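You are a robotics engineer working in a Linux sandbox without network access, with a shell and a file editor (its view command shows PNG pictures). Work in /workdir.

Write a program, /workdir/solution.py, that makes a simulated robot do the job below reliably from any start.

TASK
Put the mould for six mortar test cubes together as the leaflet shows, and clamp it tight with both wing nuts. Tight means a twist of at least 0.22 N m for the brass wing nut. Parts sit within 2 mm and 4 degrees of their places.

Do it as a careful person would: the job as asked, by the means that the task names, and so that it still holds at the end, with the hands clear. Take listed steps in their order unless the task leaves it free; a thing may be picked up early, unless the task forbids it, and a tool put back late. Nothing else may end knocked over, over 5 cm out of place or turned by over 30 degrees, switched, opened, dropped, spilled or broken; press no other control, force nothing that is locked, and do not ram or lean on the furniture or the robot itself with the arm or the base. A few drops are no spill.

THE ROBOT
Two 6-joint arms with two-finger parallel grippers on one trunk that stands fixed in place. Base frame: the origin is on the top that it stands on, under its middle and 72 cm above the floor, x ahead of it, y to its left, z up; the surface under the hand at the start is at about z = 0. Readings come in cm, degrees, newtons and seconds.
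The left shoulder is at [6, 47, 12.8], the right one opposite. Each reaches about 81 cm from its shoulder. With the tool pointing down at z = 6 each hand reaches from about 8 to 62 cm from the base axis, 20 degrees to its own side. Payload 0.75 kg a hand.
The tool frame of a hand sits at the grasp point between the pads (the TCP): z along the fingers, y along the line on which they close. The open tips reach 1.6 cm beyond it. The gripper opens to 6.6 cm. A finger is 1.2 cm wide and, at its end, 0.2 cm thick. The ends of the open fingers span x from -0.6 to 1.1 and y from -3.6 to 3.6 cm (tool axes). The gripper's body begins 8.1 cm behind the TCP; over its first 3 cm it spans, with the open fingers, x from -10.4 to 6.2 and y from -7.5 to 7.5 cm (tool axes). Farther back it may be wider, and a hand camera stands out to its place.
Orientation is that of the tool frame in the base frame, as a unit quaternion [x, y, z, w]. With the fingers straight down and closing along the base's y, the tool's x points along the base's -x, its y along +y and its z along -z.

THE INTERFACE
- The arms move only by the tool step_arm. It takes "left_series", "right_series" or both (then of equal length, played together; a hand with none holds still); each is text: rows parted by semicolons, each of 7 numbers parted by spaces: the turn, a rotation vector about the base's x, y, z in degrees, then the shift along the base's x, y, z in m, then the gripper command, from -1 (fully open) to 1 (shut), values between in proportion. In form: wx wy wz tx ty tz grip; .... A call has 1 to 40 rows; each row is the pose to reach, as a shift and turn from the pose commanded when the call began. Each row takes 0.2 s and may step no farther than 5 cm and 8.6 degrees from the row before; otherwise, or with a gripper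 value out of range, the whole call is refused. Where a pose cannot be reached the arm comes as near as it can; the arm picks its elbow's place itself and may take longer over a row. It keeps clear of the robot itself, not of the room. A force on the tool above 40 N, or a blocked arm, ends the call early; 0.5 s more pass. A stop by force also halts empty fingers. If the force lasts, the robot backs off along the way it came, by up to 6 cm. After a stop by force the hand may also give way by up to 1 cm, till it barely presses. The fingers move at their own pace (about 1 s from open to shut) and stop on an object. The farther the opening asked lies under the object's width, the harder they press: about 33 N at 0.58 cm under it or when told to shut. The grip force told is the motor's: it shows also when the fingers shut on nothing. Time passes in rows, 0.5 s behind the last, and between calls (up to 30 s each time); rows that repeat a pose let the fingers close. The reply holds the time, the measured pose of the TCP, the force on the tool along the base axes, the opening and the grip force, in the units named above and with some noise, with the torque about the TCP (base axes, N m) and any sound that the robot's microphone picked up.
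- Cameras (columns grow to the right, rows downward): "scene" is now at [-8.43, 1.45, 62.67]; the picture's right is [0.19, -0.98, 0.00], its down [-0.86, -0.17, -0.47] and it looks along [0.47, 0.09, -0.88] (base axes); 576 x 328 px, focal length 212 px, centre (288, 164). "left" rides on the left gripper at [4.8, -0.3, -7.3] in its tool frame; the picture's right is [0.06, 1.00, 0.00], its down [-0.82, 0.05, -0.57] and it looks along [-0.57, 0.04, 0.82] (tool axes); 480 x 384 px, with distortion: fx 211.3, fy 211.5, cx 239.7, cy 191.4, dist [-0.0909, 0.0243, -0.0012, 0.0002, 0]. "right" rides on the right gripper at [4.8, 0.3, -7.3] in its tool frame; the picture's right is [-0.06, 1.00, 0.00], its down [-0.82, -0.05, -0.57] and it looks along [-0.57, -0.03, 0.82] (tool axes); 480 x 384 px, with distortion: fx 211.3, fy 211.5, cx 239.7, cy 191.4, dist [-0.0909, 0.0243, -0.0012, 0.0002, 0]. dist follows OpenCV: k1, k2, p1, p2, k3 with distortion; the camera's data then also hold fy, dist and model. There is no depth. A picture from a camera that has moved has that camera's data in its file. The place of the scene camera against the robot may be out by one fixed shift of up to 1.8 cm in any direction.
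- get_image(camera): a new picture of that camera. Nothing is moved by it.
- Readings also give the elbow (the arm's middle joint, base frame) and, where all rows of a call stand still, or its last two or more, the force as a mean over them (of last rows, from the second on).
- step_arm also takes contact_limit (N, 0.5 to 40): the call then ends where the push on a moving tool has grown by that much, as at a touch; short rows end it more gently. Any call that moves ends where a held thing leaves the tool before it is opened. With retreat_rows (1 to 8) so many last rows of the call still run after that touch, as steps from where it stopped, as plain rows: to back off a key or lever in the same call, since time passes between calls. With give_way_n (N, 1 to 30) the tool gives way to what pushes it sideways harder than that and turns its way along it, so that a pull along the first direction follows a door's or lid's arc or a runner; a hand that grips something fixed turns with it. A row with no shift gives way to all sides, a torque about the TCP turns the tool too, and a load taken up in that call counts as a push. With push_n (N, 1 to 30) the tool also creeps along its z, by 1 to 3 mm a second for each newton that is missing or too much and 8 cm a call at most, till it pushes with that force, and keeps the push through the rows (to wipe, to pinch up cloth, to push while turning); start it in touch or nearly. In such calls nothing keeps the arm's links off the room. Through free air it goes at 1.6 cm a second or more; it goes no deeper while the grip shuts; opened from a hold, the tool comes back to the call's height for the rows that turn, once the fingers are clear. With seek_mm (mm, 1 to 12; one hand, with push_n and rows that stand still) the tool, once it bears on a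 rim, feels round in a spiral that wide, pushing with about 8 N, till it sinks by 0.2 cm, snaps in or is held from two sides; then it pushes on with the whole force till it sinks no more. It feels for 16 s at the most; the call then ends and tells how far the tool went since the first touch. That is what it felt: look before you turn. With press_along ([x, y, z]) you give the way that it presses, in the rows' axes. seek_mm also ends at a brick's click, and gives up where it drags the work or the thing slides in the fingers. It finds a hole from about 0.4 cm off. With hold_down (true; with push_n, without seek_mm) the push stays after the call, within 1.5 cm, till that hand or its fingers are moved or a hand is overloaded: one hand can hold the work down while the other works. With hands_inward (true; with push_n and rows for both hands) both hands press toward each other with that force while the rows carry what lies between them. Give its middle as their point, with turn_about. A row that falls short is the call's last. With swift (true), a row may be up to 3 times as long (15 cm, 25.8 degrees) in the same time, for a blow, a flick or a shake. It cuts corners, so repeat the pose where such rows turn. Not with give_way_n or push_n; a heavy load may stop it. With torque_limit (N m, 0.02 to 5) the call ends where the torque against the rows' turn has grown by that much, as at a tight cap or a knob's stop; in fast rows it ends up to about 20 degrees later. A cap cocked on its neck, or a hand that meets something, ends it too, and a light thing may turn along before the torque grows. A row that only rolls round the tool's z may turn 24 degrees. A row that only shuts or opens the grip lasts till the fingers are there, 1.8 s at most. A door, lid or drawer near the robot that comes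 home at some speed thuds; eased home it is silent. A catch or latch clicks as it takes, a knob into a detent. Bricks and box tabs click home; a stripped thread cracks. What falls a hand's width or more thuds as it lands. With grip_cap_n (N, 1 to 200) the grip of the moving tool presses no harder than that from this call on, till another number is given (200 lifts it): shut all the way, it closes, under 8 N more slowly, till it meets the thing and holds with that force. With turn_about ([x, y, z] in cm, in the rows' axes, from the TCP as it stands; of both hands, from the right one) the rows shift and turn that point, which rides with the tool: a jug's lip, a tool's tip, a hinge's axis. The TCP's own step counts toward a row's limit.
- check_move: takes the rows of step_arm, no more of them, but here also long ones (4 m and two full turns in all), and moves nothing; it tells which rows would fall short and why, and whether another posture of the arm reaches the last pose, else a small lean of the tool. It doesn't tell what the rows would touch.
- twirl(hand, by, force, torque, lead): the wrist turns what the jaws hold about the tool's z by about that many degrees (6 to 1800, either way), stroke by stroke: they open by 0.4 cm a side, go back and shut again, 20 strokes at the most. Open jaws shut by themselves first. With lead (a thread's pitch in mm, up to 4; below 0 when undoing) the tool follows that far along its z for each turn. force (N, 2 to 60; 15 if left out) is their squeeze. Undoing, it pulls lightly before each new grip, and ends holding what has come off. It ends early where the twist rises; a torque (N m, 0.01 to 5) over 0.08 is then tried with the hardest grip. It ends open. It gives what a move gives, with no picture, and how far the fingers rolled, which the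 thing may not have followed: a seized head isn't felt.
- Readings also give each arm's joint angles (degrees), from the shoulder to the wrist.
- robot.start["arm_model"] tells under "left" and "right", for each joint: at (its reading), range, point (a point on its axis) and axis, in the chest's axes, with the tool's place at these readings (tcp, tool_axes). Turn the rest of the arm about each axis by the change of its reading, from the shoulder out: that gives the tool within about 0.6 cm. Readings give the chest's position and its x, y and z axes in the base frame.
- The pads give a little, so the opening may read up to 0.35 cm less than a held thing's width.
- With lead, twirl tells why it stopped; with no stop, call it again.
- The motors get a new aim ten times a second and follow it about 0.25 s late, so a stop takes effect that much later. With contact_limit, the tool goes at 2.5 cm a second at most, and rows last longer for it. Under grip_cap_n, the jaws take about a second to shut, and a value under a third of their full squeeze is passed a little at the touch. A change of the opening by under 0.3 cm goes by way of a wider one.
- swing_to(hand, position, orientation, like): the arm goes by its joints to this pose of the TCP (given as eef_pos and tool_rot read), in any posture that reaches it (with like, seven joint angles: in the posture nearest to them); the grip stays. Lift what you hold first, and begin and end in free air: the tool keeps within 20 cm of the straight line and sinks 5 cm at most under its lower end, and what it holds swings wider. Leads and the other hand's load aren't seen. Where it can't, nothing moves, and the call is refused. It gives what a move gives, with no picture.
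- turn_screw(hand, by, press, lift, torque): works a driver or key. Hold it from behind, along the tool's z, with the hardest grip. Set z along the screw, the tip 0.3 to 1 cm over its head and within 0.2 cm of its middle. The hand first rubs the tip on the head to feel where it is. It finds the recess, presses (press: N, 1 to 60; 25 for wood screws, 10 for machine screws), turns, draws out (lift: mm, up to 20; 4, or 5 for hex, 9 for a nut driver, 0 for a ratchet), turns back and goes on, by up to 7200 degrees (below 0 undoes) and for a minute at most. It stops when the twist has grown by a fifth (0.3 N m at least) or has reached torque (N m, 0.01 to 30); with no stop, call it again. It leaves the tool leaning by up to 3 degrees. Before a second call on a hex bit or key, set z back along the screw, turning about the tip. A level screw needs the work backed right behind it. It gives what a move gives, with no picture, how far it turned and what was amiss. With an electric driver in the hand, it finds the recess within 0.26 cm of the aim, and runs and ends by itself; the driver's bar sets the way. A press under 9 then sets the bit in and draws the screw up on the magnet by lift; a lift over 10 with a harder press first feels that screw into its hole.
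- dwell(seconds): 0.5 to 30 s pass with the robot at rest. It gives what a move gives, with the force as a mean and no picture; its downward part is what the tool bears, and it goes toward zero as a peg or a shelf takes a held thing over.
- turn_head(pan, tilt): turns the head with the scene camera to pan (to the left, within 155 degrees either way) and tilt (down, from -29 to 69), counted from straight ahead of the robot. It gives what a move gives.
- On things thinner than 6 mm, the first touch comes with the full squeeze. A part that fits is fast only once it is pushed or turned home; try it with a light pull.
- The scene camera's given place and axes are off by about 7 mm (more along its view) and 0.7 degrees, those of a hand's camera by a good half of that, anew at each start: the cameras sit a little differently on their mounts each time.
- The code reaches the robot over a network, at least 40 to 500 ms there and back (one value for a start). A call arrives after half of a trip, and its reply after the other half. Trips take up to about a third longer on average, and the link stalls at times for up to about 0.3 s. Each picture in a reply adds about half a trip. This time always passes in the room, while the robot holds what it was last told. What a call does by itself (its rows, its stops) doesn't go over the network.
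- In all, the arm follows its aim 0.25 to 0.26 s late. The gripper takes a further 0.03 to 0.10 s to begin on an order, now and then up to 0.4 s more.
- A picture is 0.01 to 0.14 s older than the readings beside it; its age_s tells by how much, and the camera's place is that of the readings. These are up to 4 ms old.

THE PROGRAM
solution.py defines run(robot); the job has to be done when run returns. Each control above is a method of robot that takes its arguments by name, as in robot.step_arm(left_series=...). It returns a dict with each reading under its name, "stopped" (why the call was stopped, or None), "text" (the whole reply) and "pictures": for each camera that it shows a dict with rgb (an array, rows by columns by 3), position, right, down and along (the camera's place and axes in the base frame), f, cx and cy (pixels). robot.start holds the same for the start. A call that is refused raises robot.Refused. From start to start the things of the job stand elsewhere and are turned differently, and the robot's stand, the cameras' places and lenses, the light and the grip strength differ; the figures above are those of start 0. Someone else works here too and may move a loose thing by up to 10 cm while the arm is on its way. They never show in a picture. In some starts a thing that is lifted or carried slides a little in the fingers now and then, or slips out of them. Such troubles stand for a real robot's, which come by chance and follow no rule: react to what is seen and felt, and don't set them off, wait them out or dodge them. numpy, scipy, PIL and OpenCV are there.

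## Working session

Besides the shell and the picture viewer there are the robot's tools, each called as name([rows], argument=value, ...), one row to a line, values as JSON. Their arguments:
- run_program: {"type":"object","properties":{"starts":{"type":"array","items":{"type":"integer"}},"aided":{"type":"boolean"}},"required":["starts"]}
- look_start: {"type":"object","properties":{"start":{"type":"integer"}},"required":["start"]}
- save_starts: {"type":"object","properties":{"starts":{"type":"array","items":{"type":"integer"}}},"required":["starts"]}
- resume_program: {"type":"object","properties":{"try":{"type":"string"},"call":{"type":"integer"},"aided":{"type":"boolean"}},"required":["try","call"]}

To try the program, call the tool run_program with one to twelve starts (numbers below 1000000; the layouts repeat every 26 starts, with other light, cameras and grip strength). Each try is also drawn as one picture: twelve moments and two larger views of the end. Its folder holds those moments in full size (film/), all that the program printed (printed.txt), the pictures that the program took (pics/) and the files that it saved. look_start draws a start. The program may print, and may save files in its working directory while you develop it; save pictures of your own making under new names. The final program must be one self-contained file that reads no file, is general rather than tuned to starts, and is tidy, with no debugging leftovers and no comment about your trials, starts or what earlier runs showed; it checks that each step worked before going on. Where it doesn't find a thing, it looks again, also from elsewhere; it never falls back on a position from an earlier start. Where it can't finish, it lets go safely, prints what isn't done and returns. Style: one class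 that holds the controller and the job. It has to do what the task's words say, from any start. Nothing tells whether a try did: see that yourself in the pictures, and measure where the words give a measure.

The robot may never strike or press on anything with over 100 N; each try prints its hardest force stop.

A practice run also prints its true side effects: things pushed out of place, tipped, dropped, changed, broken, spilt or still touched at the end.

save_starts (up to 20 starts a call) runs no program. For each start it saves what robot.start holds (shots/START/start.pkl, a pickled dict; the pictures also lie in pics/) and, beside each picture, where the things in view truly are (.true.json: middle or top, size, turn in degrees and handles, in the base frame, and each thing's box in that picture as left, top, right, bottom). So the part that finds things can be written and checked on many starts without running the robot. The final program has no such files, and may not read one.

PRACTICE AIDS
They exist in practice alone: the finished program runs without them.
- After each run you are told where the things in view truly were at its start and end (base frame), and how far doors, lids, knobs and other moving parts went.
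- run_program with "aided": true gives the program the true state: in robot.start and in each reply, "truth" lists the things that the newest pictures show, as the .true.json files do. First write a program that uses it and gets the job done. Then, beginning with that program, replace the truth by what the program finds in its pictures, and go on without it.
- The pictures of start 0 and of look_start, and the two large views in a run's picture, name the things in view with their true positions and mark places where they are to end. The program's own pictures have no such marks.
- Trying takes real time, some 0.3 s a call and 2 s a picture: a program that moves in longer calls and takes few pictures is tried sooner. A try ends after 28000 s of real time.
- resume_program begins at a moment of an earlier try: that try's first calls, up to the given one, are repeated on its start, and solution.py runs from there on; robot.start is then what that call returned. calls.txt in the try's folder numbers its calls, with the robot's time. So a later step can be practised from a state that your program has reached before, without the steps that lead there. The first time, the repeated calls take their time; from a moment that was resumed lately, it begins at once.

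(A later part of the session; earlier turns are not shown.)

```bash
cd /workdir; wc -l src/*.py; cat src/p1_geometry.py
```

```text
  472 src/p1_geometry.py
  317 src/p2_core.py
  132 src/p3_motion.py
  341 src/p4_job.py
 1262 total
"""Put the mould for six mortar cubes together and clamp it with both wing nuts.

Lengths are in cm and angles in radians unless a name says otherwise.  One Kalman filter holds the
poses of the parts, the errors of the joints and the mounts of the cameras; it is fed by fitting the
edges of the parts' models to the pictures.  A part's frame has its origin in the middle of its foot,
x across the mould, y along it and z up.
"""
from contextlib import suppress
from itertools import product
from types import SimpleNamespace as Record

import cv2
import numpy as np
from scipy.spatial import ConvexHull, cKDTree
from scipy.spatial.transform import Rotation

DEG = np.pi / 180
X, Y, Z = np.eye(3)
SAME = np.eye(4)


# ---------------------------------------------------------------------------- poses

def unit(v):
    return v / np.maximum(np.linalg.norm(v, axis=-1, keepdims=True), 1e-9)


def frame(rotation, place=(0, 0, 0)):
    pose = np.eye(4)
    pose[:3, :3], pose[:3, 3] = rotation, place
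    return pose


def turn(vector):
    return cv2.Rodrigues(np.asarray(vector, float))[0]


def turn_vector(rotation):
    return Rotation.from_matrix(rotation).as_rotvec()


def spin(vector):
    return frame(turn(vector))


def level(x=0.0, y=0.0, z=0.0, yaw=0.0):
    return frame(turn(yaw * Z), (x, y, z))


def both_ways(x, y, z):
    return [level(x, y, z), level(x, y, z, np.pi)]


def nudge(step):
    return frame(turn(step[3:]), step[:3])


def inverse(pose):
    return frame(pose[:3, :3].T, -pose[:3, :3].T @ pose[:3, 3])


def apply(pose, points):
    return points @ pose[:3, :3].T + pose[:3, 3]


def gap(goal, pose):
    """Shift and turn, along the base axes, that take pose to goal."""
    return np.r_[goal[:3, 3] - pose[:3, 3], turn_vector(goal[:3, :3] @ pose[:3, :3].T)]


def adjoint(pose):
    """Takes a small step in the pose's own axes to a twist about the base origin."""
    result = np.zeros((6, 6))
    result[:3, :3] = result[3:, 3:] = pose[:3, :3]
    result[:3, 3:] = np.cross(pose[:3, 3], pose[:3, :3].T).T
    return result


def heading(pose):
    return np.arctan2(pose[1, 0] - pose[0, 1], pose[0, 0] + pose[1, 1])


def wrap(angle):
    return (angle + np.pi) % (2 * np.pi) - np.pi


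def ramp(value, low, high):
    return np.clip((value - low) / (high - low), 0, 1)


DOWN = spin(np.pi * Y)


def hand_at(place, yaw, lean=0.0):
    """A tool pose: its camera looks towards yaw, and its fingers lean that way from straight down."""
    return level(*place, yaw) @ spin(-lean * Y) @ DOWN


# ---------------------------------------------------------------------------- shapes

EDGE, HOLE, ROD = range(3)


def edge(a, b, face, other_face, kind=EDGE, radius=0.0):
    """Rows of point, direction, both faces' normals, radius, kind and spacing along one edge."""
    a, b = np.asarray(a, float), np.asarray(b, float)
    length = np.linalg.norm(b - a)
    count = max(1, round(length / 0.2 - 0.8))
    return [np.r_[a + (b - a) * (k + 1) / (count + 1), unit(b - a), face, other_face, radius, kind, length / count]
            for k in range(count)]


def ring(centre, radius, kind=EDGE):
    rows = []
    for angle in np.arange(14) * np.pi / 7:
        out = turn(angle * Z) @ X
        rows.append(np.r_[centre + radius * out, np.cross(Z, out), Z, -out if kind == HOLE else out,
                          0, kind, radius * np.pi / 7])
    return [rows]


def rod(x, y, low, high, radius, kind=ROD):
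    return [edge((x, y, low), (x, y, high), Z, Z, kind, side * radius) for side in (1, -1)]


def prism(outline, low, high, axes=np.eye(3), foot=True):
    """Edges of an anticlockwise outline drawn out from low to high along the third of the axes."""
    corners = np.c_[outline, np.zeros(len(outline))]
    along = unit(np.roll(corners, -1, 0) - corners)
    convex = np.cross(along, np.roll(along, -1, 0))[:, 2] > 0
    corners, normals, up = corners @ axes, np.cross(along, Z) @ axes, axes[2]
    edges = []
    for i in range(len(corners)):
        j = (i + 1) % len(corners)
        edges.append(edge(corners[i] + high * up, corners[j] + high * up, up, normals[i]))
        if foot:
            edges.append(edge(corners[i] + low * up, corners[j] + low * up, -up, normals[i]))
            if convex[i]:
                edges.append(edge(corners[j] + low * up, corners[j] + high * up, normals[i], normals[j]))
    return edges


def rectangle(x, y):
    return [(-x, -y), (x, -y), (x, y), (-x, y)]


def box(low, high):
    return np.array(list(product(*zip(low, high))), float)


def block(x, y, high, low=0.0, at=(0, 0)):
    return box((-x, -y, low), (x, y, high)) + (*at, 0)


def shape(colour, edges, solids, blocks=()):
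    """Edges to fit, convex solids that hide what lies behind them, and blocks to search for."""
    rows = np.array([np.r_[row, number] for number, rows in enumerate(edges) for row in rows]).reshape(-1, 16)
    planes = [np.unique(ConvexHull(corners).equations.round(5), axis=0) for corners in solids]
    most = max(len(p) for p in planes)
    corners = np.vstack(solids)
    return Record(colour=colour, point=rows[:, :3], along=rows[:, 3:6], face=rows[:, 6:9], other_face=rows[:, 9:12],
                  radius=rows[:, 12], kind=rows[:, 13], spacing=rows[:, 14], number=rows[:, 15],
                  planes=np.array([np.resize(p, (most, 4)) for p in planes]), solids=solids,
                  low=corners.min(0), high=corners.max(0), blocks=blocks)


PLATE_TOP, WALL_HEIGHT, STUD_TOP, PIN_TOP = 1.0, 5.0, 8.1, 2.6
STUD_Y, WALL_X, YOKE_FOOT = 10.8, 6.2, 5.2
GROOVES = (-8.4, -2.8, 2.8, 8.4)
RACK_PLACES = list(product((-4.3, 4.3), (-6.3, -2.1, 2.1, 6.3)))
RACK_FLOOR = 0.4
UPRIGHT = np.array([X, Z, -Y])


def plate_shape():
    edges = prism(rectangle(8.17, 13.47), 0, 0.96, foot=False)
    solids = [block(8.2, 13.5, 0.96)]
    for side in (1, -1):
        edges += rod(0, side * STUD_Y, 1.8, 7.8, 0.4)
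        solids.append(block(0.3, 0.3, 8.0, at=(0, side * STUD_Y)))
        for x, y in ((0, 5.6), (WALL_X, STUD_Y), (-WALL_X, STUD_Y)):
            edges += rod(x, side * y, 1.2, 2.3, 0.245)
    return shape('grey', edges, solids, [block(8.2, 13.5, PLATE_TOP)])


def wall_shape(colour, half, hole, both_sides):
    """A wall whose grooves face +x, or both ways."""
    side = [(0.6, -half)]
    for y in GROOVES:
        side += [(0.6, y - 0.34), (0.3, y - 0.34), (0.3, y + 0.34), (0.6, y + 0.34)]
    side.append((0.6, half))
    outline = side + ([(-x, -y) for x, y in side] if both_sides else [(-0.6, half), (-0.6, -half)])
    edges = prism(outline, 0, WALL_HEIGHT)
    for y in (hole, -hole):
        edges += ring(y * Y + WALL_HEIGHT * Z, 0.29, HOLE)
    solids = [box((-0.3 if both_sides else -0.6, -half, 0), (0.3, half, WALL_HEIGHT))]
    solids += [box((-0.6, side[i][1], 0), (0.6, side[i + 1][1], WALL_HEIGHT)) for i in range(0, 17, 4)]
    return shape(colour, edges, solids, [block(0.6, half, WALL_HEIGHT)])


def partition_shape():
    """A slab whose top and foot are chamfered all round."""
    chamfer, edges = 0.125, []
    corners = np.c_[rectangle(2.75, 0.3), np.zeros(4)]
    inner = corners - chamfer * np.sign(corners)
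    for i, (out, last_out) in enumerate(((-X, Y), (-Y, -X), (X, -Y), (Y, X))):
        edges.append(edge(corners[i - 1] + chamfer * Z, corners[i - 1] + (5 - chamfer) * Z, out, last_out))
        for up, end in ((Z, 5 * Z), (-Z, 0 * Z)):
            edges.append(edge(inner[i - 1] + end, inner[i] + end, up, unit(up + out)))
            edges.append(edge(corners[i - 1] + end - chamfer * up, corners[i] + end - chamfer * up, out, unit(up + out)))
    solid = np.vstack([block(2.75, 0.3, 5 - chamfer, chamfer), block(2.75 - chamfer, 0.3 - chamfer, 5)])
    return shape('shiny', edges, [solid], [block(2.75, 0.3, 5.0)])


def rack_shape():
    return shape('grey', [], [block(8, 8, 1.6)], [block(2.75, 0.3, 5.4, 1.6, at) for at in RACK_PLACES])


def yoke_shape():
    outline = [(-7.6, 0), (-6.9, 0), (-6.9, 0.8), (6.9, 0.8), (6.9, 0), (7.6, 0), (7.6, 1.8), (-7.6, 1.8)]
    solids = [block(7.6, 1.2, 1.8, 0.8)] + [block(0.35, 1.2, 1.8, at=(x, 0)) for x in (7.25, -7.25)]
    return shape('red', prism(outline, -1.2, 1.2, UPRIGHT) + ring(1.8 * Z, 0.47, HOLE), solids, solids[:1])


def nut_shape():
    wing = [(0.65, 0.4), (2.0, 1.25), (2.0, 2.03), (1.71, 2.28), (1.13, 2.28), (0.6, 1.13)]
    edges = ring(1.13 * Z, 0.8) + ring(1.13 * Z, 0.425, HOLE) + rod(0, 0, 0, 1.13, 0.8, EDGE)
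    solids = [np.array([turn(k * np.pi / 5 * Z) @ (0.8, 0, z) for k in range(10) for z in (0, 1.13)])]
    for axes in (UPRIGHT, UPRIGHT * (-1, -1, 1)):
        edges += prism(wing, -0.2, 0.2, axes)
        solids.append(np.array([(*corner, side) for corner in wing for side in (0.2, -0.2)]) @ axes)
    blocks = [block(0.7, 0.7, 1.13)] + [block(0.55, 0.25, 2.2, 0.9, (x, 0)) for x in (1.45, -1.45)]
    return shape('brass', edges, solids, blocks)


def finger_shape(side):
    """One finger in the tool's axes, with its pad at y = 0."""
    mirror = np.array([1, side, 1])
    outlines = [((-0.195, 0.018, 1.35), (-2.139, 0.559, -4.0), (-1, -1, 0)),
                ((-0.15, -0.007, 1.518), (0.70, -0.008, 1.622), (0, 0, 1)),
                ((0.94, 0.323, 1.3), (1.792, 2.207, -3.0), (0.5, 1, 0))]
    edges = [edge(a * mirror, b * mirror, unit(out * mirror), -unit(out * mirror)) for a, b, out in outlines]
    blade = [(-0.4, -0.12, 1.7), (1.1, -0.12, 1.8), (1.1, 0.4, 1.6), (-3.4, 0.7, -7), (-3.2, 2.4, -7),
             (1.9, 2.4, -2.9), (2.2, 0.2, -3.5), (2.0, 3.0, -7)]
    knuckle = [(1.8, 2.3, -2.8), (2.2, 0.2, -3.5), (3.2, 0.5, -4.9), (3.3, 2.0, -4.6), (2.0, 3.4, -4.6),
               (3.4, 3.2, -5.6), (3.3, 0.6, -6.6), (-2, 5, -7.5), (3.0, 4.0, -7), (-2, 0.8, -7.5)]
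    return shape('black', edges, [np.array(blade) * mirror, np.array(knuckle) * mirror])


SHAPES = {'plate': plate_shape(), 'rack': rack_shape(), 'partition': partition_shape(), 'yoke': yoke_shape(),
          'nut': nut_shape(), 'middle wall': wall_shape('green', 9.5, 5.6, True),
          'outer wall': wall_shape('blue', 12.0, STUD_Y, False)}
FINGERS = {side: finger_shape(side) for side in (1, -1)}
GRIPPER = shape('black', [], [box((-3.5, -7, -22), (6.2, 7, -7)), box((-10.4, -2.5, -16), (0, 2.5, -9))])


def hand_bodies(tool, opening):
    return [(FINGERS[side], tool @ level(y=side * opening / 2)) for side in (1, -1)] + [(GRIPPER, tool)]


def room(bodies, points):
    """About the least distance from shapes at their poses to the table and to any of the points."""
    least = 2.0
    for body, pose in bodies:
        local = apply(inverse(pose), points)
        local = local[((local > body.low - 2) & (local < body.high + 2)).all(1)]
        heights = np.tensordot(local, body.planes[..., :3], (1, 2)) + body.planes[..., 3]
        least = min(heights.max(-1).min(initial=least), apply(pose, np.vstack(body.solids))[:, 2].min() + 0.2)
    return least


# ---------------------------------------------------------------------------- pictures

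def camera_frame(data):
    axes = np.array([data['right'], data['down'], data['along']]).T
    return frame(Rotation.from_matrix(axes).as_matrix(), data['position'])


def project(lens, points):
    """Pixels of points given in the camera's axes."""
    depth = np.maximum(points[..., 2], 0.3)
    x, y = points[..., 0] / depth, points[..., 1] / depth
    k1, k2, p1, p2 = lens.distortion[:4]
    r2 = np.minimum(x * x + y * y, 4)
    scale = 1 + k1 * r2 + k2 * r2 * r2
    return np.stack([lens.fx * (x * scale + 2 * p1 * x * y + p2 * (r2 + 2 * x * x)) + lens.cx,
                     lens.fy * (y * scale + 2 * p2 * x * y + p1 * (r2 + 2 * y * y)) + lens.cy], -1)


def ground(lens, camera, pixels, height):
    """Where the rays of pixels meet a level plane."""
    matrix = np.array([[lens.fx, 0, lens.cx], [0, lens.fy, lens.cy], [0, 0, 1]])
    flat = cv2.undistortPoints(np.asarray(pixels, float).reshape(-1, 1, 2), matrix, lens.distortion)[:, 0]
    rays = np.c_[flat, np.ones(len(flat))] @ camera[:3, :3].T
    return camera[:3, 3] + rays * ((height - camera[2, 3]) / np.minimum(rays[:, 2:], -1e-3))


def sample(image, pixels, method=cv2.INTER_LINEAR):
    pixels = pixels.astype(np.float32)
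    return cv2.remap(image, pixels[..., 0], pixels[..., 1], method, borderMode=cv2.BORDER_REPLICATE)


def hidden(body, eye, points):
    """Which points a shape hides from the eye, all in the shape's frame."""
    with np.errstate(all='ignore'):
        near, far = (body.low - eye) / (points - eye), (body.high - eye) / (points - eye)
        result = np.minimum(near, far).max(1).clip(0) < np.maximum(near, far).min(1).clip(None, 1)
        normals, offsets = body.planes[..., :3], body.planes[..., 3] + 0.015
        start, end = normals @ eye + offsets, np.tensordot(points[result], normals, (1, 2)) + offsets
        crossing = start / (start - end)
    enters = np.where(start > 0, np.where(end < 0, crossing, 2), 0).max(-1)
    leaves = np.where((start <= 0) & (end > 0), crossing, 1).min(-1)
    result[result] = (enters < leaves).any(-1)
    return result


def chroma(rgb):
    logs = np.log(np.maximum(rgb, 0) + 12.0)
    return logs[..., ::2] - logs[..., 1:2]


def likeness(colour, rgb, table):
    """From 0 to 1: how well pixels have a named colour, judged against the table's chroma."""
    if colour == 'black':
        return ramp(rgb.max(-1), 95, 65)
    red, blue = np.moveaxis(chroma(rgb) - table, -1, 0)
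    if colour == 'blue':
        return ramp(blue - red, 0.48, 0.7) * ramp(blue, 0.15, 0.3)
    if colour == 'green':
        return ramp(-red - blue, 0.12, 0.35) * ramp(-red, 0.12, 0.25)
    if colour == 'red':
        return ramp(red + 0.5 * blue, 0.22, 0.45) * ramp(red, 0.2, 0.35)
    if colour == 'shiny':
        return ramp(np.abs(blue - red - 0.15), 0.55, 0.4) * ramp(red + blue, -0.35, -0.2) * ramp(rgb.max(-1), 35, 60)
    if colour == 'brass':
        return ramp(-blue, 0.1, 0.28) * ramp(red, -0.2, -0.08) * ramp(red, 0.6, 0.45)
    return ramp(blue - red, 0.05, 0.17) * ramp(blue - red, 0.7, 0.5) * ramp(blue, -0.02, 0.05)


def contrast(lens, camera, mask, blocks, rest, places):
    """For each (x, y, yaw): by how much the mask is stronger inside the blocks' outline than outside."""
    points, inner, outer, faces = [], [], [], []
    for corners in blocks:
        middle, half = corners.mean(0), np.ptp(corners, axis=0) / 2
        for i, j, k in ((0, 1, 2), (0, 2, 1), (1, 2, 0)):
            count = int(np.ceil(half[k] / 1.3))
            for a, b, step in product((1, -1), (1, -1), (np.arange(count) + 0.5) * 2 / count - 1):
                pair = np.array([a * np.eye(3)[i], b * np.eye(3)[j]])
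                points.append(middle + (pair.sum(0) + step * np.eye(3)[k]) * half)
                inner.append(points[-1] - pair.sum(0) * np.minimum(half * 0.9, 0.6))
                outer.append(points[-1] + pair.sum(0) * min(0.8, 0.4 + half[:2].min() / 2))
                faces.append(pair * half[k] / count)
    rotations = Rotation.from_rotvec(places[:, 2:] * Z).as_matrix()
    origins = places * (1, 1, 0) + rotations @ rest[:3, 3]
    rotations = rotations @ rest[:3, :3]
    eyes = np.einsum('nji,nj->ni', rotations, camera[:3, 3] - origins)
    facing = np.einsum('mfi,nmi->nmf', faces, eyes[:, None] - points)
    weight = (facing[..., 0] * facing[..., 1] < 0) * np.abs(faces).sum((1, 2))
    view = np.swapaxes(camera[:3, :3].T @ rotations, 1, 2)
    offset = ((origins - camera[:3, 3]) @ camera[:3, :3])[:, None]
    inside, outside = (sample(mask, project(lens, np.array(p) @ view + offset)) for p in (inner, outer))
    return ((inside - 0.7 * outside) * weight).sum(1) / (weight.sum(1) + 1e-9)


def edge_peaks(picture, marks, reach):
    """Offsets in pixels along each mark's normal, and how much like the expected edge each one looks."""
    steps = np.arange(-reach - 2, reach + 2.1, 0.5)
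    lines = marks.pixel[:, None] + steps[:, None] * marks.normal[:, None]
    sideways = marks.normal[:, None, ::-1] * (1, -1)
    colours = sum(sample(picture.image, lines + k * sideways, cv2.INTER_CUBIC) for k in (-1, 0, 1)) / 3
    change = colours[:, 4:-2] - colours[:, 2:-4]
    light = change.mean(2)
    size = np.sqrt(light ** 2 + 6 * change.var(2))
    before, here, after = size[:, :-2], size[:, 1:-1], size[:, 2:]
    peak = (here > before) & (here >= after)
    offsets = steps[4:-4] + peak * 0.25 * (before - after) / np.minimum(before - 2 * here + after, -1e-6)
    strength = (here / (colours[:, 4:-4].mean(2) + 25)) ** 2
    scores = peak * strength / (strength + 0.07 ** 2)
    scores[(marks.kind[:, None] != EDGE) & (light[:, 1:-1] > 0)] *= 0.05
    for colour in set(marks.colour):
        rows = marks.colour == colour
        match = likeness(colour, colours[rows], picture.table)
        scores[rows] *= 0.05 + 0.95 * np.maximum(match[:, :-8], match[:, 2:-6])
    return offsets, scores


def best_guess(spread, scores, reach, random):
    """The standard normal vector z for which the pixel offsets spread @ z meet most edges."""
    values, vectors = np.linalg.eigh(spread.T @ spread / len(spread))
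    values, vectors = values[-6:], vectors[:, -6:]
    spread = spread @ vectors
    mean, covariance = np.zeros(6), np.diag(1 / (1 / 1.7 + values / (0.6 * reach) ** 2))
    rows = np.arange(len(spread)) * (scores.shape[1] + 2)
    for blur in np.geomspace(max(1.2, reach / 7), 1.0, 7):
        field = cv2.GaussianBlur(scores.astype(np.float32), (8 * int(2 * blur) + 1, 1), 2 * blur) * 5 * blur
        field = np.log(np.pad(field.clip(0, 1), ((0, 0), (1, 1)), constant_values=0.1) + 0.3).ravel()
        tries = random.multivariate_normal(mean, covariance, 1200)
        columns = np.clip((tries @ spread.T + reach) * 2 + 1.5, 0, scores.shape[1] + 1).astype(int)
        merit = field[rows + columns].sum(1) * min(0.5, 60 / len(rows)) - 0.5 * (tries ** 2).sum(1)
        best = tries[np.argsort(-merit)[:50]]
        mean, covariance = best[:12].mean(0), np.cov(best.T) * 1.4
    return vectors @ mean


def nearest_edges(offsets, scores, expected, width):
    """For each mark the offset of the edge near the expected one, and the trust in it from 0 to 1."""
    weights = scores * np.exp(-0.5 * ((offsets - expected[:, None]) / width) ** 2)
    total = weights.sum(1) + 1e-9
    return (weights * offsets).sum(1) / total, total / (total + 0.1)


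def condition(mean, covariance, rows, values, weights):
    """A Gaussian's mean and covariance given rows @ state = values, each with the weight 1 / variance."""
    weighted = rows.T * weights
    covariance = np.linalg.solve(np.eye(len(mean)) + covariance @ (weighted @ rows), covariance)
    covariance = (covariance + covariance.T) / 2
    return mean + covariance @ (weighted @ (values - rows @ mean)), covariance


# ---------------------------------------------------------------------------- arms

JOINTS = [0, 1, 3, 4, 5, 6]
DEAD_BAND = np.array([0.15, 1.1, 0.32, 0.11, 0.19, 0.17]) * DEG
WRIST_LENGTH, WRIST_REACH = 19.97, 57.0


def forward(arm, joints):
    """The tool's pose at these joint angles, and each joint's twist about the base origin."""
    pose, points, axes = SAME, [], []
    for point, axis, angle in zip(arm.points, arm.axes, joints - arm.home):
        points.append(apply(pose, point))
        axes.append(pose[:3, :3] @ axis)
        rotation = turn(axis * angle)
        pose = pose @ frame(rotation, point - rotation @ point)
    return pose @ arm.home_tool, np.c_[np.cross(points, axes), axes].T


def tool_jacobian(pose, twists):
    return np.vstack([twists[:3] + np.cross(twists[3:].T, pose[:3, 3]).T, twists[3:]])


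def backward(arm, goal, joints):
    """Joint angles, found from the given ones, that bring the tool as near to goal as it can come."""
    scale = np.repeat([1.0, 20.0], 3)
    for _ in range(25):
        pose, twists = forward(arm, joints)
        jacobian = tool_jacobian(pose, twists) * scale[:, None]
        step = np.linalg.solve(jacobian.T @ jacobian + 0.3 * np.eye(6), jacobian.T @ (gap(goal, pose) * scale))
        joints = joints + step / max(1.0, np.abs(step).max() / 0.4)
        if np.abs(step).max() < 2e-4:
            break
    return joints


def hand_angles(arm, pose):
    """The tool's yaw, counted within half a turn of the way the arm points, and its tilt vector."""
    upright = pose @ DOWN
    bearing = np.arctan2(*(pose[:2, 3] - arm.shoulder[:2])[::-1])
    yaw = bearing + wrap(heading(upright) - bearing)
    return yaw, turn_vector(turn(-yaw * Z) @ upright[:3, :3])


def line(arm, start, goal, pace):
    """Tool poses for the rows of a straight move that starts and ends gently."""
    (yaw, tilt), (last_yaw, last_tilt) = hand_angles(arm, start), hand_angles(arm, goal)
    shift = goal[:3, 3] - start[:3, 3]
    turning = np.hypot(last_yaw - yaw, np.linalg.norm(last_tilt - tilt))
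    count = int(np.ceil(max(np.linalg.norm(shift) / pace, turning / (6.5 * DEG), 0.5)))
    speeds = np.r_[0.3, 0.7, np.ones(count - 1), 0.65, 0.35, 0.12] if count > 1 else np.array([0.7, 0.3])
    return [level(*start[:3, 3] + part * shift, yaw + part * (last_yaw - yaw))
            @ spin(tilt + part * (last_tilt - tilt)) @ DOWN for part in np.cumsum(speeds) / speeds.sum()]
```

```bash
cd /workdir; cat src/p2_core.py
```

```text
# ---------------------------------------------------------------------------- the job

WOBBLE = np.repeat([0.08, 0.2 * DEG], 3)
ON_TABLE = np.array([1.2, 1.2, 0.01, 0.001, 0.001, 5 * DEG])
IN_RACK = np.array([0.05, 0.05, 0.02, 0.8 * DEG, 0.2 * DEG, 0.8 * DEG])
IN_HAND = np.array([0.1, 0.06, 0.1, 1.5 * DEG, 2 * DEG, 1.2 * DEG])
SEATED = np.array([0.04, 0.04, 0.02, 0.3 * DEG, 0.3 * DEG, 0.3 * DEG])
PAD = np.array([0.3, 0, 1.1])
WALL = Record(yaw=-90 * DEG, height=3.1, width=1.2, opening=2.8, leans=range(-30, 31, 5), enter=1.6, over=8.5,
              release=-0.2, tamp=0.0)
HANDLING = {'middle wall': WALL, 'outer wall': WALL,
            'partition': Record(yaw=-90 * DEG, height=3.85, width=5.5, opening=6.6, leans=range(0, 46, 3), enter=5.0,
                                over=7.8, release=2.0, tamp=3.0),
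            'yoke': Record(yaw=0, height=1.35, width=2.4, opening=4.0, leans=range(0, 31, 5), enter=2.1, over=3.6,
                           release=0.2, tamp=1.4),
            'nut': Record(yaw=-90 * DEG, height=0.95, width=4.0, opening=5.6, leans=range(0, 31, 5), enter=1.1,
                          over=2.5, release=0)}
STOCK = {'plate': 1, 'rack': 1, 'middle wall': 1, 'outer wall': 2, 'yoke': 2, 'nut': 2}


class MouldJob:
    """The controller of both arms, what it believes about the room, and the steps of the job."""

    def __init__(self, robot):
        self.robot = robot
        self.random = np.random.default_rng(0)
        self.state, self.covariance = np.zeros(0), np.zeros((0, 0))
        self.scene_error = self.more_state(np.repeat([0.8, 0.6 * DEG], 3))
        self.arms = {name: self.new_arm(name, side) for name, side in (('left', 1), ('right', -1))}
        self.left, self.right = self.arms.values()
        self.things = []
        self.table_chroma = {}
        self.read(robot.start)

    # ------------------------------------------------------------------------ belief

    def more_state(self, spread):
        span = slice(len(self.state), len(self.state) + len(spread))
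        self.state, self.covariance = np.pad(self.state, (0, len(spread))), np.pad(self.covariance, (0, len(spread)))
        self.covariance[span, span] = np.diag(np.square(spread))
        return span

    def new_arm(self, name, side):
        start = self.robot.start
        model, chest = start['arm_model'][name], np.array(start['chest position']) * Z
        tool = frame(Rotation.from_quat(start[name + '_tool_rot']).as_matrix(), start[name + '_eef_pos'])
        return Record(name=name, side=side, home=np.radians(model['at'])[JOINTS],
                      limits=np.radians(model['range'])[JOINTS], points=np.array(model['point'])[JOINTS] + chest,
                      axes=unit(np.array(model['axis'])[JOINTS]), shoulder=model['point'][1] + chest,
                      home_tool=frame(Rotation.from_matrix(np.transpose(model['tool_axes'])).as_matrix(),
                                      model['tcp'] + chest),
                      mount=inverse(tool) @ camera_frame(start['pictures'][name]),
                      offsets=self.more_state(np.array([1.8, 1.2, 1.2, 3.5, 2.2, 1.8]) * DEG),
                      mount_error=self.more_state([0.3, 0.3, 0.5] + [0.4 * DEG] * 3), wobble=self.more_state(WOBBLE),
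                      band=DEAD_BAND, sag=-1.1 * DEG * np.eye(6)[1], aim=None, grip=-1.0, seen_from=tool, load=None)

    def read(self, reply):
        """Take in a reply; the joint angles are sharpened with the tool's pose, which is read more finely."""
        self.reply = reply
        for name, arm in self.arms.items():
            joints = np.radians(reply[name + '_joint angles'])[JOINTS]
            told = frame(Rotation.from_quat(reply[name + '_tool_rot']).as_matrix(), reply[name + '_eef_pos'])
            pose, twists = forward(arm, joints)
            weights = np.repeat([0.012, 0.05 * DEG], 3) ** -2.0
            arm.joints = joints + condition(np.zeros(6), np.eye(6) * (0.035 * DEG) ** 2, tool_jacobian(pose, twists),
                                            gap(told, pose), weights)[0]
            arm.opening = reply[name + '_opening']

    def linked(self, pose, jacobian, span):
        """Follow a frame by the small step that a span of the state holds."""
        pose, jacobian = pose @ nudge(self.state[span]), jacobian.copy()
        jacobian[:, span] += adjoint(pose)
        return pose, jacobian

    def locate(self, item):
        """The true pose of a tool or a thing, and its twist for each entry of the state."""
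        jacobian = np.zeros((6, len(self.state)))
        if item is None:
            return SAME, jacobian
        if hasattr(item, 'joints'):
            pose, jacobian[:, item.offsets] = forward(item, item.joints + self.state[item.offsets])
            return self.linked(pose, jacobian, item.wobble)
        pose, jacobian = self.locate(item.parent)
        pose, jacobian = self.linked(pose @ item.pivot, jacobian, item.span)
        return pose @ item.rest, jacobian

    def pose(self, item):
        return self.locate(item)[0]

    def locate_camera(self, picture):
        if picture.arm is None:
            return self.linked(picture.told, np.zeros((6, len(self.state))), self.scene_error)
        pose, jacobian = self.locate(picture.arm)
        return self.linked(pose @ picture.arm.mount, jacobian, picture.arm.mount_error)

    def new_thing(self, kind, parent, pose, spread):
        thing = Record(number=len(self.things), kind=kind, shape=SHAPES[kind], span=self.more_state(np.zeros(6)))
        self.things.append(thing)
        self.put(thing, parent, pose, spread)
        return thing

    def put(self, thing, parent, pose, spread, pivot=None):
        """Believe afresh that a thing has this pose on its parent, unsure by spread about the pivot."""
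        pivot = pose if pivot is None else pivot
        thing.parent, thing.pivot, thing.rest, thing.lost = parent, pivot, inverse(pivot) @ pose, False
        self.state[thing.span] = self.covariance[thing.span] = self.covariance[:, thing.span] = 0
        self.doubt(thing.span, spread)

    def doubt(self, span, spread):
        self.covariance[span, span] += np.diag(np.square(spread))

    def all_of(self, kind):
        return [thing for thing in self.things if thing.kind == kind]

    # ------------------------------------------------------------------------ seeing

    def snap(self, arm=None):
        """A new picture from an arm's camera, or from the scene camera."""
        name = arm.name if arm else 'scene'
        data = self.robot.get_image(camera=name)['pictures'][name]
        lens = Record(fx=data['f'], fy=data.get('fy', data['f']), cx=data['cx'], cy=data['cy'],
                      distortion=np.array(data.get('dist', np.zeros(5)), float))
        picture = Record(arm=arm, lens=lens, told=camera_frame(data),
                         image=cv2.GaussianBlur(data['rgb'].astype(np.float32), (0, 0), 0.6))
        if arm:
            arm.joints = backward(arm, picture.told @ inverse(arm.mount), arm.joints)
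        for each in self.arms.values():
            self.age_wobble(each)
        height, width = picture.image.shape[:2]
        pixels = np.mgrid[4:width:8, 4:height:8].reshape(2, -1).T
        colours = picture.image[pixels[:, 1], pixels[:, 0]]
        red, blue = chroma(colours).T
        wood = self.on_bench(ground(lens, picture.told, pixels, 0)) & (colours.max(1) > 70)
        wood &= (-0.5 < blue) & (blue < -0.06) & (-0.06 < red) & (red < 0.32)
        if wood.sum() > 40:
            self.table_chroma[name] = np.median(chroma(colours[wood]), 0)
        picture.table = self.table_chroma.get(name, np.array([0.1, -0.18]))
        return picture

    def age_wobble(self, arm):
        """The part of a hand's error that the joint offsets leave over fades as the hand moves on."""
        tool = forward(arm, arm.joints)[0]
        kept = np.exp(-np.linalg.norm(gap(tool, arm.seen_from) * np.repeat([1, 15], 3)) / 20 - 0.005)
        arm.seen_from = tool
        self.state[arm.wobble] *= kept
        self.covariance[arm.wobble] *= kept
        self.covariance[:, arm.wobble] *= kept
        self.doubt(arm.wobble, WOBBLE * np.sqrt(1 - kept ** 2))

    @staticmethod
    def on_bench(points):
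        return (points[..., 0] > -3) & (points[..., 0] < 60) & (np.abs(points[..., 1]) < 62)

    def hand(self, arm):
        tool, jacobian = self.locate(arm)
        return [(body, pose, jacobian) for body, pose in hand_bodies(tool, arm.opening)]

    def marks(self, picture, with_fingers=False):
        """Points on the edges that the picture should show, and how each moves with the state."""
        camera, camera_jacobian = self.locate_camera(picture)
        things = [thing for thing in self.things if not thing.lost]
        bodies = [(thing.shape, *self.locate(thing)) for thing in things]
        blockers = bodies + [part for arm in self.arms.values() for part in self.hand(arm)[:3 - (arm is picture.arm)]]
        owners = [thing.number for thing in things]
        if with_fingers:
            bodies, owners = bodies + self.hand(picture.arm)[:2], owners + [-1, -1]
        size, columns = np.array(picture.image.shape[1::-1]), []
        for owner, (body, pose, jacobian) in zip(owners, bodies):
            view = inverse(camera) @ pose
            eye = inverse(view)[:3, 3]
            points = body.point + body.radius[:, None] * unit(np.cross(body.along, eye - body.point))
            rays, seen = unit(eye - points), apply(view, points)
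            facing = np.c_[(body.face * rays).sum(1), (body.other_face * rays).sum(1)]
            pixels = project(picture.lens, seen)
            tangents = (project(picture.lens, apply(view, points + 0.01 * body.along)) - pixels) * 100
            wanted = np.arange(len(points)) * 0.618 % 1 < np.linalg.norm(tangents, axis=1) * body.spacing / 4
            wanted &= (body.radius != 0) | (facing.max(1, initial=0) > 0.05) | (owner < 0)
            i = np.flatnonzero(wanted & (seen[:, 2] > 2) & ((pixels > 4) & (pixels < size - 5)).all(1))
            outline = (body.radius[i] != 0) | (facing[i].min(1, initial=0) < 0)
            outward = np.where((outline & (body.kind[i] != HOLE))[:, None], body.face[i], 0) + body.other_face[i]
            outward = np.where(body.radius[i, None] != 0, points[i] - body.point[i], outward)
            outward = body.face[i] if owner < 0 else outward
            slopes = np.stack([project(picture.lens, apply(view, points[i] + 0.001 * axis)) - pixels[i]
                               for axis in np.eye(3)], -1) * 1000
            normals = unit(tangents[i, ::-1] * (1, -1))
            gradients = np.einsum('np,npi->ni', normals, slopes)
            signs = np.sign((gradients * outward).sum(1, keepdims=True) + 1e-12)
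            gradients, points = signs * gradients @ pose[:3, :3].T, apply(pose, points[i])
            columns.append((np.full(len(i), owner), body.number[i] + 1000 * len(columns), body.kind[i],
                            np.full(len(i), body.colour), outline, points, seen[i, 2], pixels[i], normals * signs,
                            np.c_[gradients, np.cross(points, gradients)] @ (jacobian - camera_jacobian)))
        names = 'owner', 'edge', 'kind', 'colour', 'outline', 'point', 'depth', 'pixel', 'normal', 'rows'
        marks = Record(**{name: np.concatenate(column) for name, column in zip(names, zip(*columns))})
        keep = np.ones(len(marks.owner), bool)
        for body, pose, _ in blockers:
            i, local = np.flatnonzero(keep & (marks.owner >= 0)), inverse(pose)
            keep[i] = ~hidden(body, apply(local, camera[:3, 3]), apply(local, marks.point[i]))
        i = np.flatnonzero(keep)
        a, b = i[cKDTree(marks.pixel[i]).query_pairs(5, output_type='ndarray')].T
        apart = np.abs(((marks.pixel[a] - marks.pixel[b]) * marks.normal[a]).sum(1))
        clash = (marks.edge[a] != marks.edge[b]) & (np.abs((marks.normal[a] * marks.normal[b]).sum(1)) > 0.95)
        clash &= (apart > 0.25) & (apart < 2.8)
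        crowded = np.isin(np.arange(len(keep)), np.r_[a[clash], b[clash]])
        keep &= ~crowded | marks.outline
        _, which, counts = np.unique(marks.edge * keep, return_inverse=True, return_counts=True)
        noise = np.where(crowded, 1.0, 0.25) + (0.015 * picture.lens.fx / marks.depth) ** 2
        marks.weight = 1 / noise / np.maximum(1, counts[which] / 4)
        return Record(**{name: column[keep] for name, column in vars(marks).items()})

    def family(self, owner):
        """The number of the thing that carries this one, or its own."""
        parent = self.things[owner].parent if owner >= 0 else None
        return getattr(parent, 'number', owner)

    def lock_on(self, picture, marks, prior, reach):
        """Move the state to where the marks meet edges, one rigid group after the other."""
        offsets, scores = edge_peaks(picture, marks, reach)
        offsets = offsets + (marks.rows @ self.state)[:, None]
        families = np.array([self.family(owner) for owner in range(len(self.things))] + [-1])[marks.owner]
        groups = sorted((families == f for f in set(families)), key=lambda group: -group.sum())
        groups += [(marks.owner == owner) for owner in set(marks.owner) if self.family(owner) != owner]
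        mean, covariance = prior
        for group in groups:
            i = np.flatnonzero(group)
            i = i[::1 + len(i) // 400]
            if len(i) < 8:
                continue
            rows, guess = marks.rows[i], mean
            root = np.linalg.cholesky(covariance + 1e-11 * np.eye(len(mean)))
            spread = rows @ root
            if (spread ** 2).sum(1).mean() > 0.8:
                columns = np.arange(scores.shape[1]) + np.rint(2 * rows @ (mean - self.state))[:, None].astype(int)
                shifted = np.take_along_axis(scores[i], columns.clip(0, scores.shape[1] - 1), 1)
                shifted[(columns < 0) | (columns >= scores.shape[1])] = 0
                guess = mean + root @ best_guess(spread, shifted, reach, self.random)
            for width in (2.0, 1.4, 1.0):
                values, trust = nearest_edges(offsets[i], scores[i], rows @ guess, width)
                guess, narrower = condition(mean, covariance, rows, values, trust * marks.weight[i] / width ** 2 / 2)
            if trust.mean() > 0.42:
                mean, covariance = guess, narrower
        self.state = mean

    def fit(self, picture, with_fingers=False):
        """Update the belief from a picture; each thing is told how well its edges were met."""
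        prior = self.state.copy(), self.covariance
        for thing in self.things:
            thing.support, thing.shown = 0.0, 0
        marks = self.marks(picture, with_fingers)
        if len(marks.owner) < 8:
            return
        spread = np.sqrt(((marks.rows @ self.covariance) * marks.rows).sum(1))
        if np.percentile(spread, 98) > 0.9:
            self.lock_on(picture, marks, prior, int(np.clip(3.5 * np.percentile(spread, 98) + 3, 6, 45)))
        for widths in ((2.0, 1.5, 1.2), (1.2, 1.0, 0.8), (0.8, 0.7)):
            marks = self.marks(picture, with_fingers)
            if len(marks.owner) < 8:
                self.state = prior[0]
                return
            offsets, scores = edge_peaks(picture, marks, 4)
            offsets = offsets + (marks.rows @ self.state)[:, None]
            for width in widths:
                values, trust = nearest_edges(offsets, scores, marks.rows @ self.state, width)
                shown = np.bincount(marks.owner + 1, minlength=len(self.things) + 1)
                support = np.bincount(marks.owner + 1, trust, len(shown)) / np.maximum(shown, 1)
                accepted = ((support > 0.38) & (shown >= 8))[marks.owner + 1]
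                self.state, covariance = condition(*prior, marks.rows, values, trust * marks.weight * accepted)
        self.covariance = covariance
        for thing in self.things:
            thing.support, thing.shown = support[thing.number + 1], shown[thing.number + 1]

    def look(self, arm, with_fingers=False):
        picture = self.snap(arm)
        self.fit(picture, with_fingers)
        return picture

    @staticmethod
    def met(thing):
        """Whether the last picture showed the thing where it is believed to be."""
        return thing.shown >= 12 and thing.support > 0.55

    def search(self, picture, kind, rest=SAME, near=None):
        """Likely poses on the table of a kind of thing, best first, each with its score."""
        body, camera = SHAPES[kind], self.locate_camera(picture)[0]
        mask = likeness(body.colour, picture.image, picture.table).astype(np.float32)
        middles = apply(rest, np.mean(body.blocks, 1))
        solid = (mask > 0.5).astype(np.uint8)
        if kind == 'rack':
            brush = np.ones((round(3.3 * picture.lens.fx / max(camera[2, 3], 10)) | 1,) * 2, np.uint8)
            solid[cv2.dilate(cv2.morphologyEx(solid, cv2.MORPH_OPEN, brush), brush) > 0] = 0
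        if kind == 'nut':
            _, blobs, sizes, centres = cv2.connectedComponentsWithStats(solid)
            depths = apply(inverse(camera), ground(picture.lens, camera, np.nan_to_num(centres), 1))[:, 2]
            solid[(sizes[:, cv2.CC_STAT_AREA] * (depths / picture.lens.fx) ** 2 > 16)[blobs]] = 0
        pixels = np.argwhere(solid)[:, ::-1]
        if not len(pixels):
            return []
        mask = cv2.GaussianBlur(np.pad(mask[1:-1, 1:-1], 1), (0, 0), 0.7)
        seeds = ground(picture.lens, camera, self.random.choice(pixels, 30000), middles[:, 2].mean())
        seeds = seeds[self.on_bench(seeds) & (near is None or np.hypot(*(seeds[:, :2] - near[:2]).T) < 20)][:4000]
        if not len(seeds):
            return []
        yaws = self.random.uniform(-np.pi, np.pi, (len(seeds), 1))
        places = np.c_[(seeds - Rotation.from_rotvec(yaws * Z).apply(self.random.choice(middles, len(seeds))))[:, :2], yaws]
        size = np.array([1, 1, 1.5 / body.high[:2].max()])
        for step in (1.5, 1.0, 0.6, 0.4, 0.25, 0.15, 0):
            scores = contrast(picture.lens, camera, mask, body.blocks, rest, places) * self.on_bench(places)
            best, left = [], np.argsort(-scores)
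            while len(left) and len(best) < 14:
                best.append(left[0])
                left = left[np.hypot(*(places[left, :2] - places[left[0], :2]).T) > 2.2]
            places = places[best]
            if step:
                jitter = self.random.normal(size=(70, len(best), 3)) * step * size
                places = np.vstack([places, *(places + jitter)])
        return [(scores[i], level(*place[:2], 0, wrap(2 * place[2]) / 2) @ rest) for i, place in zip(best, places)]
```

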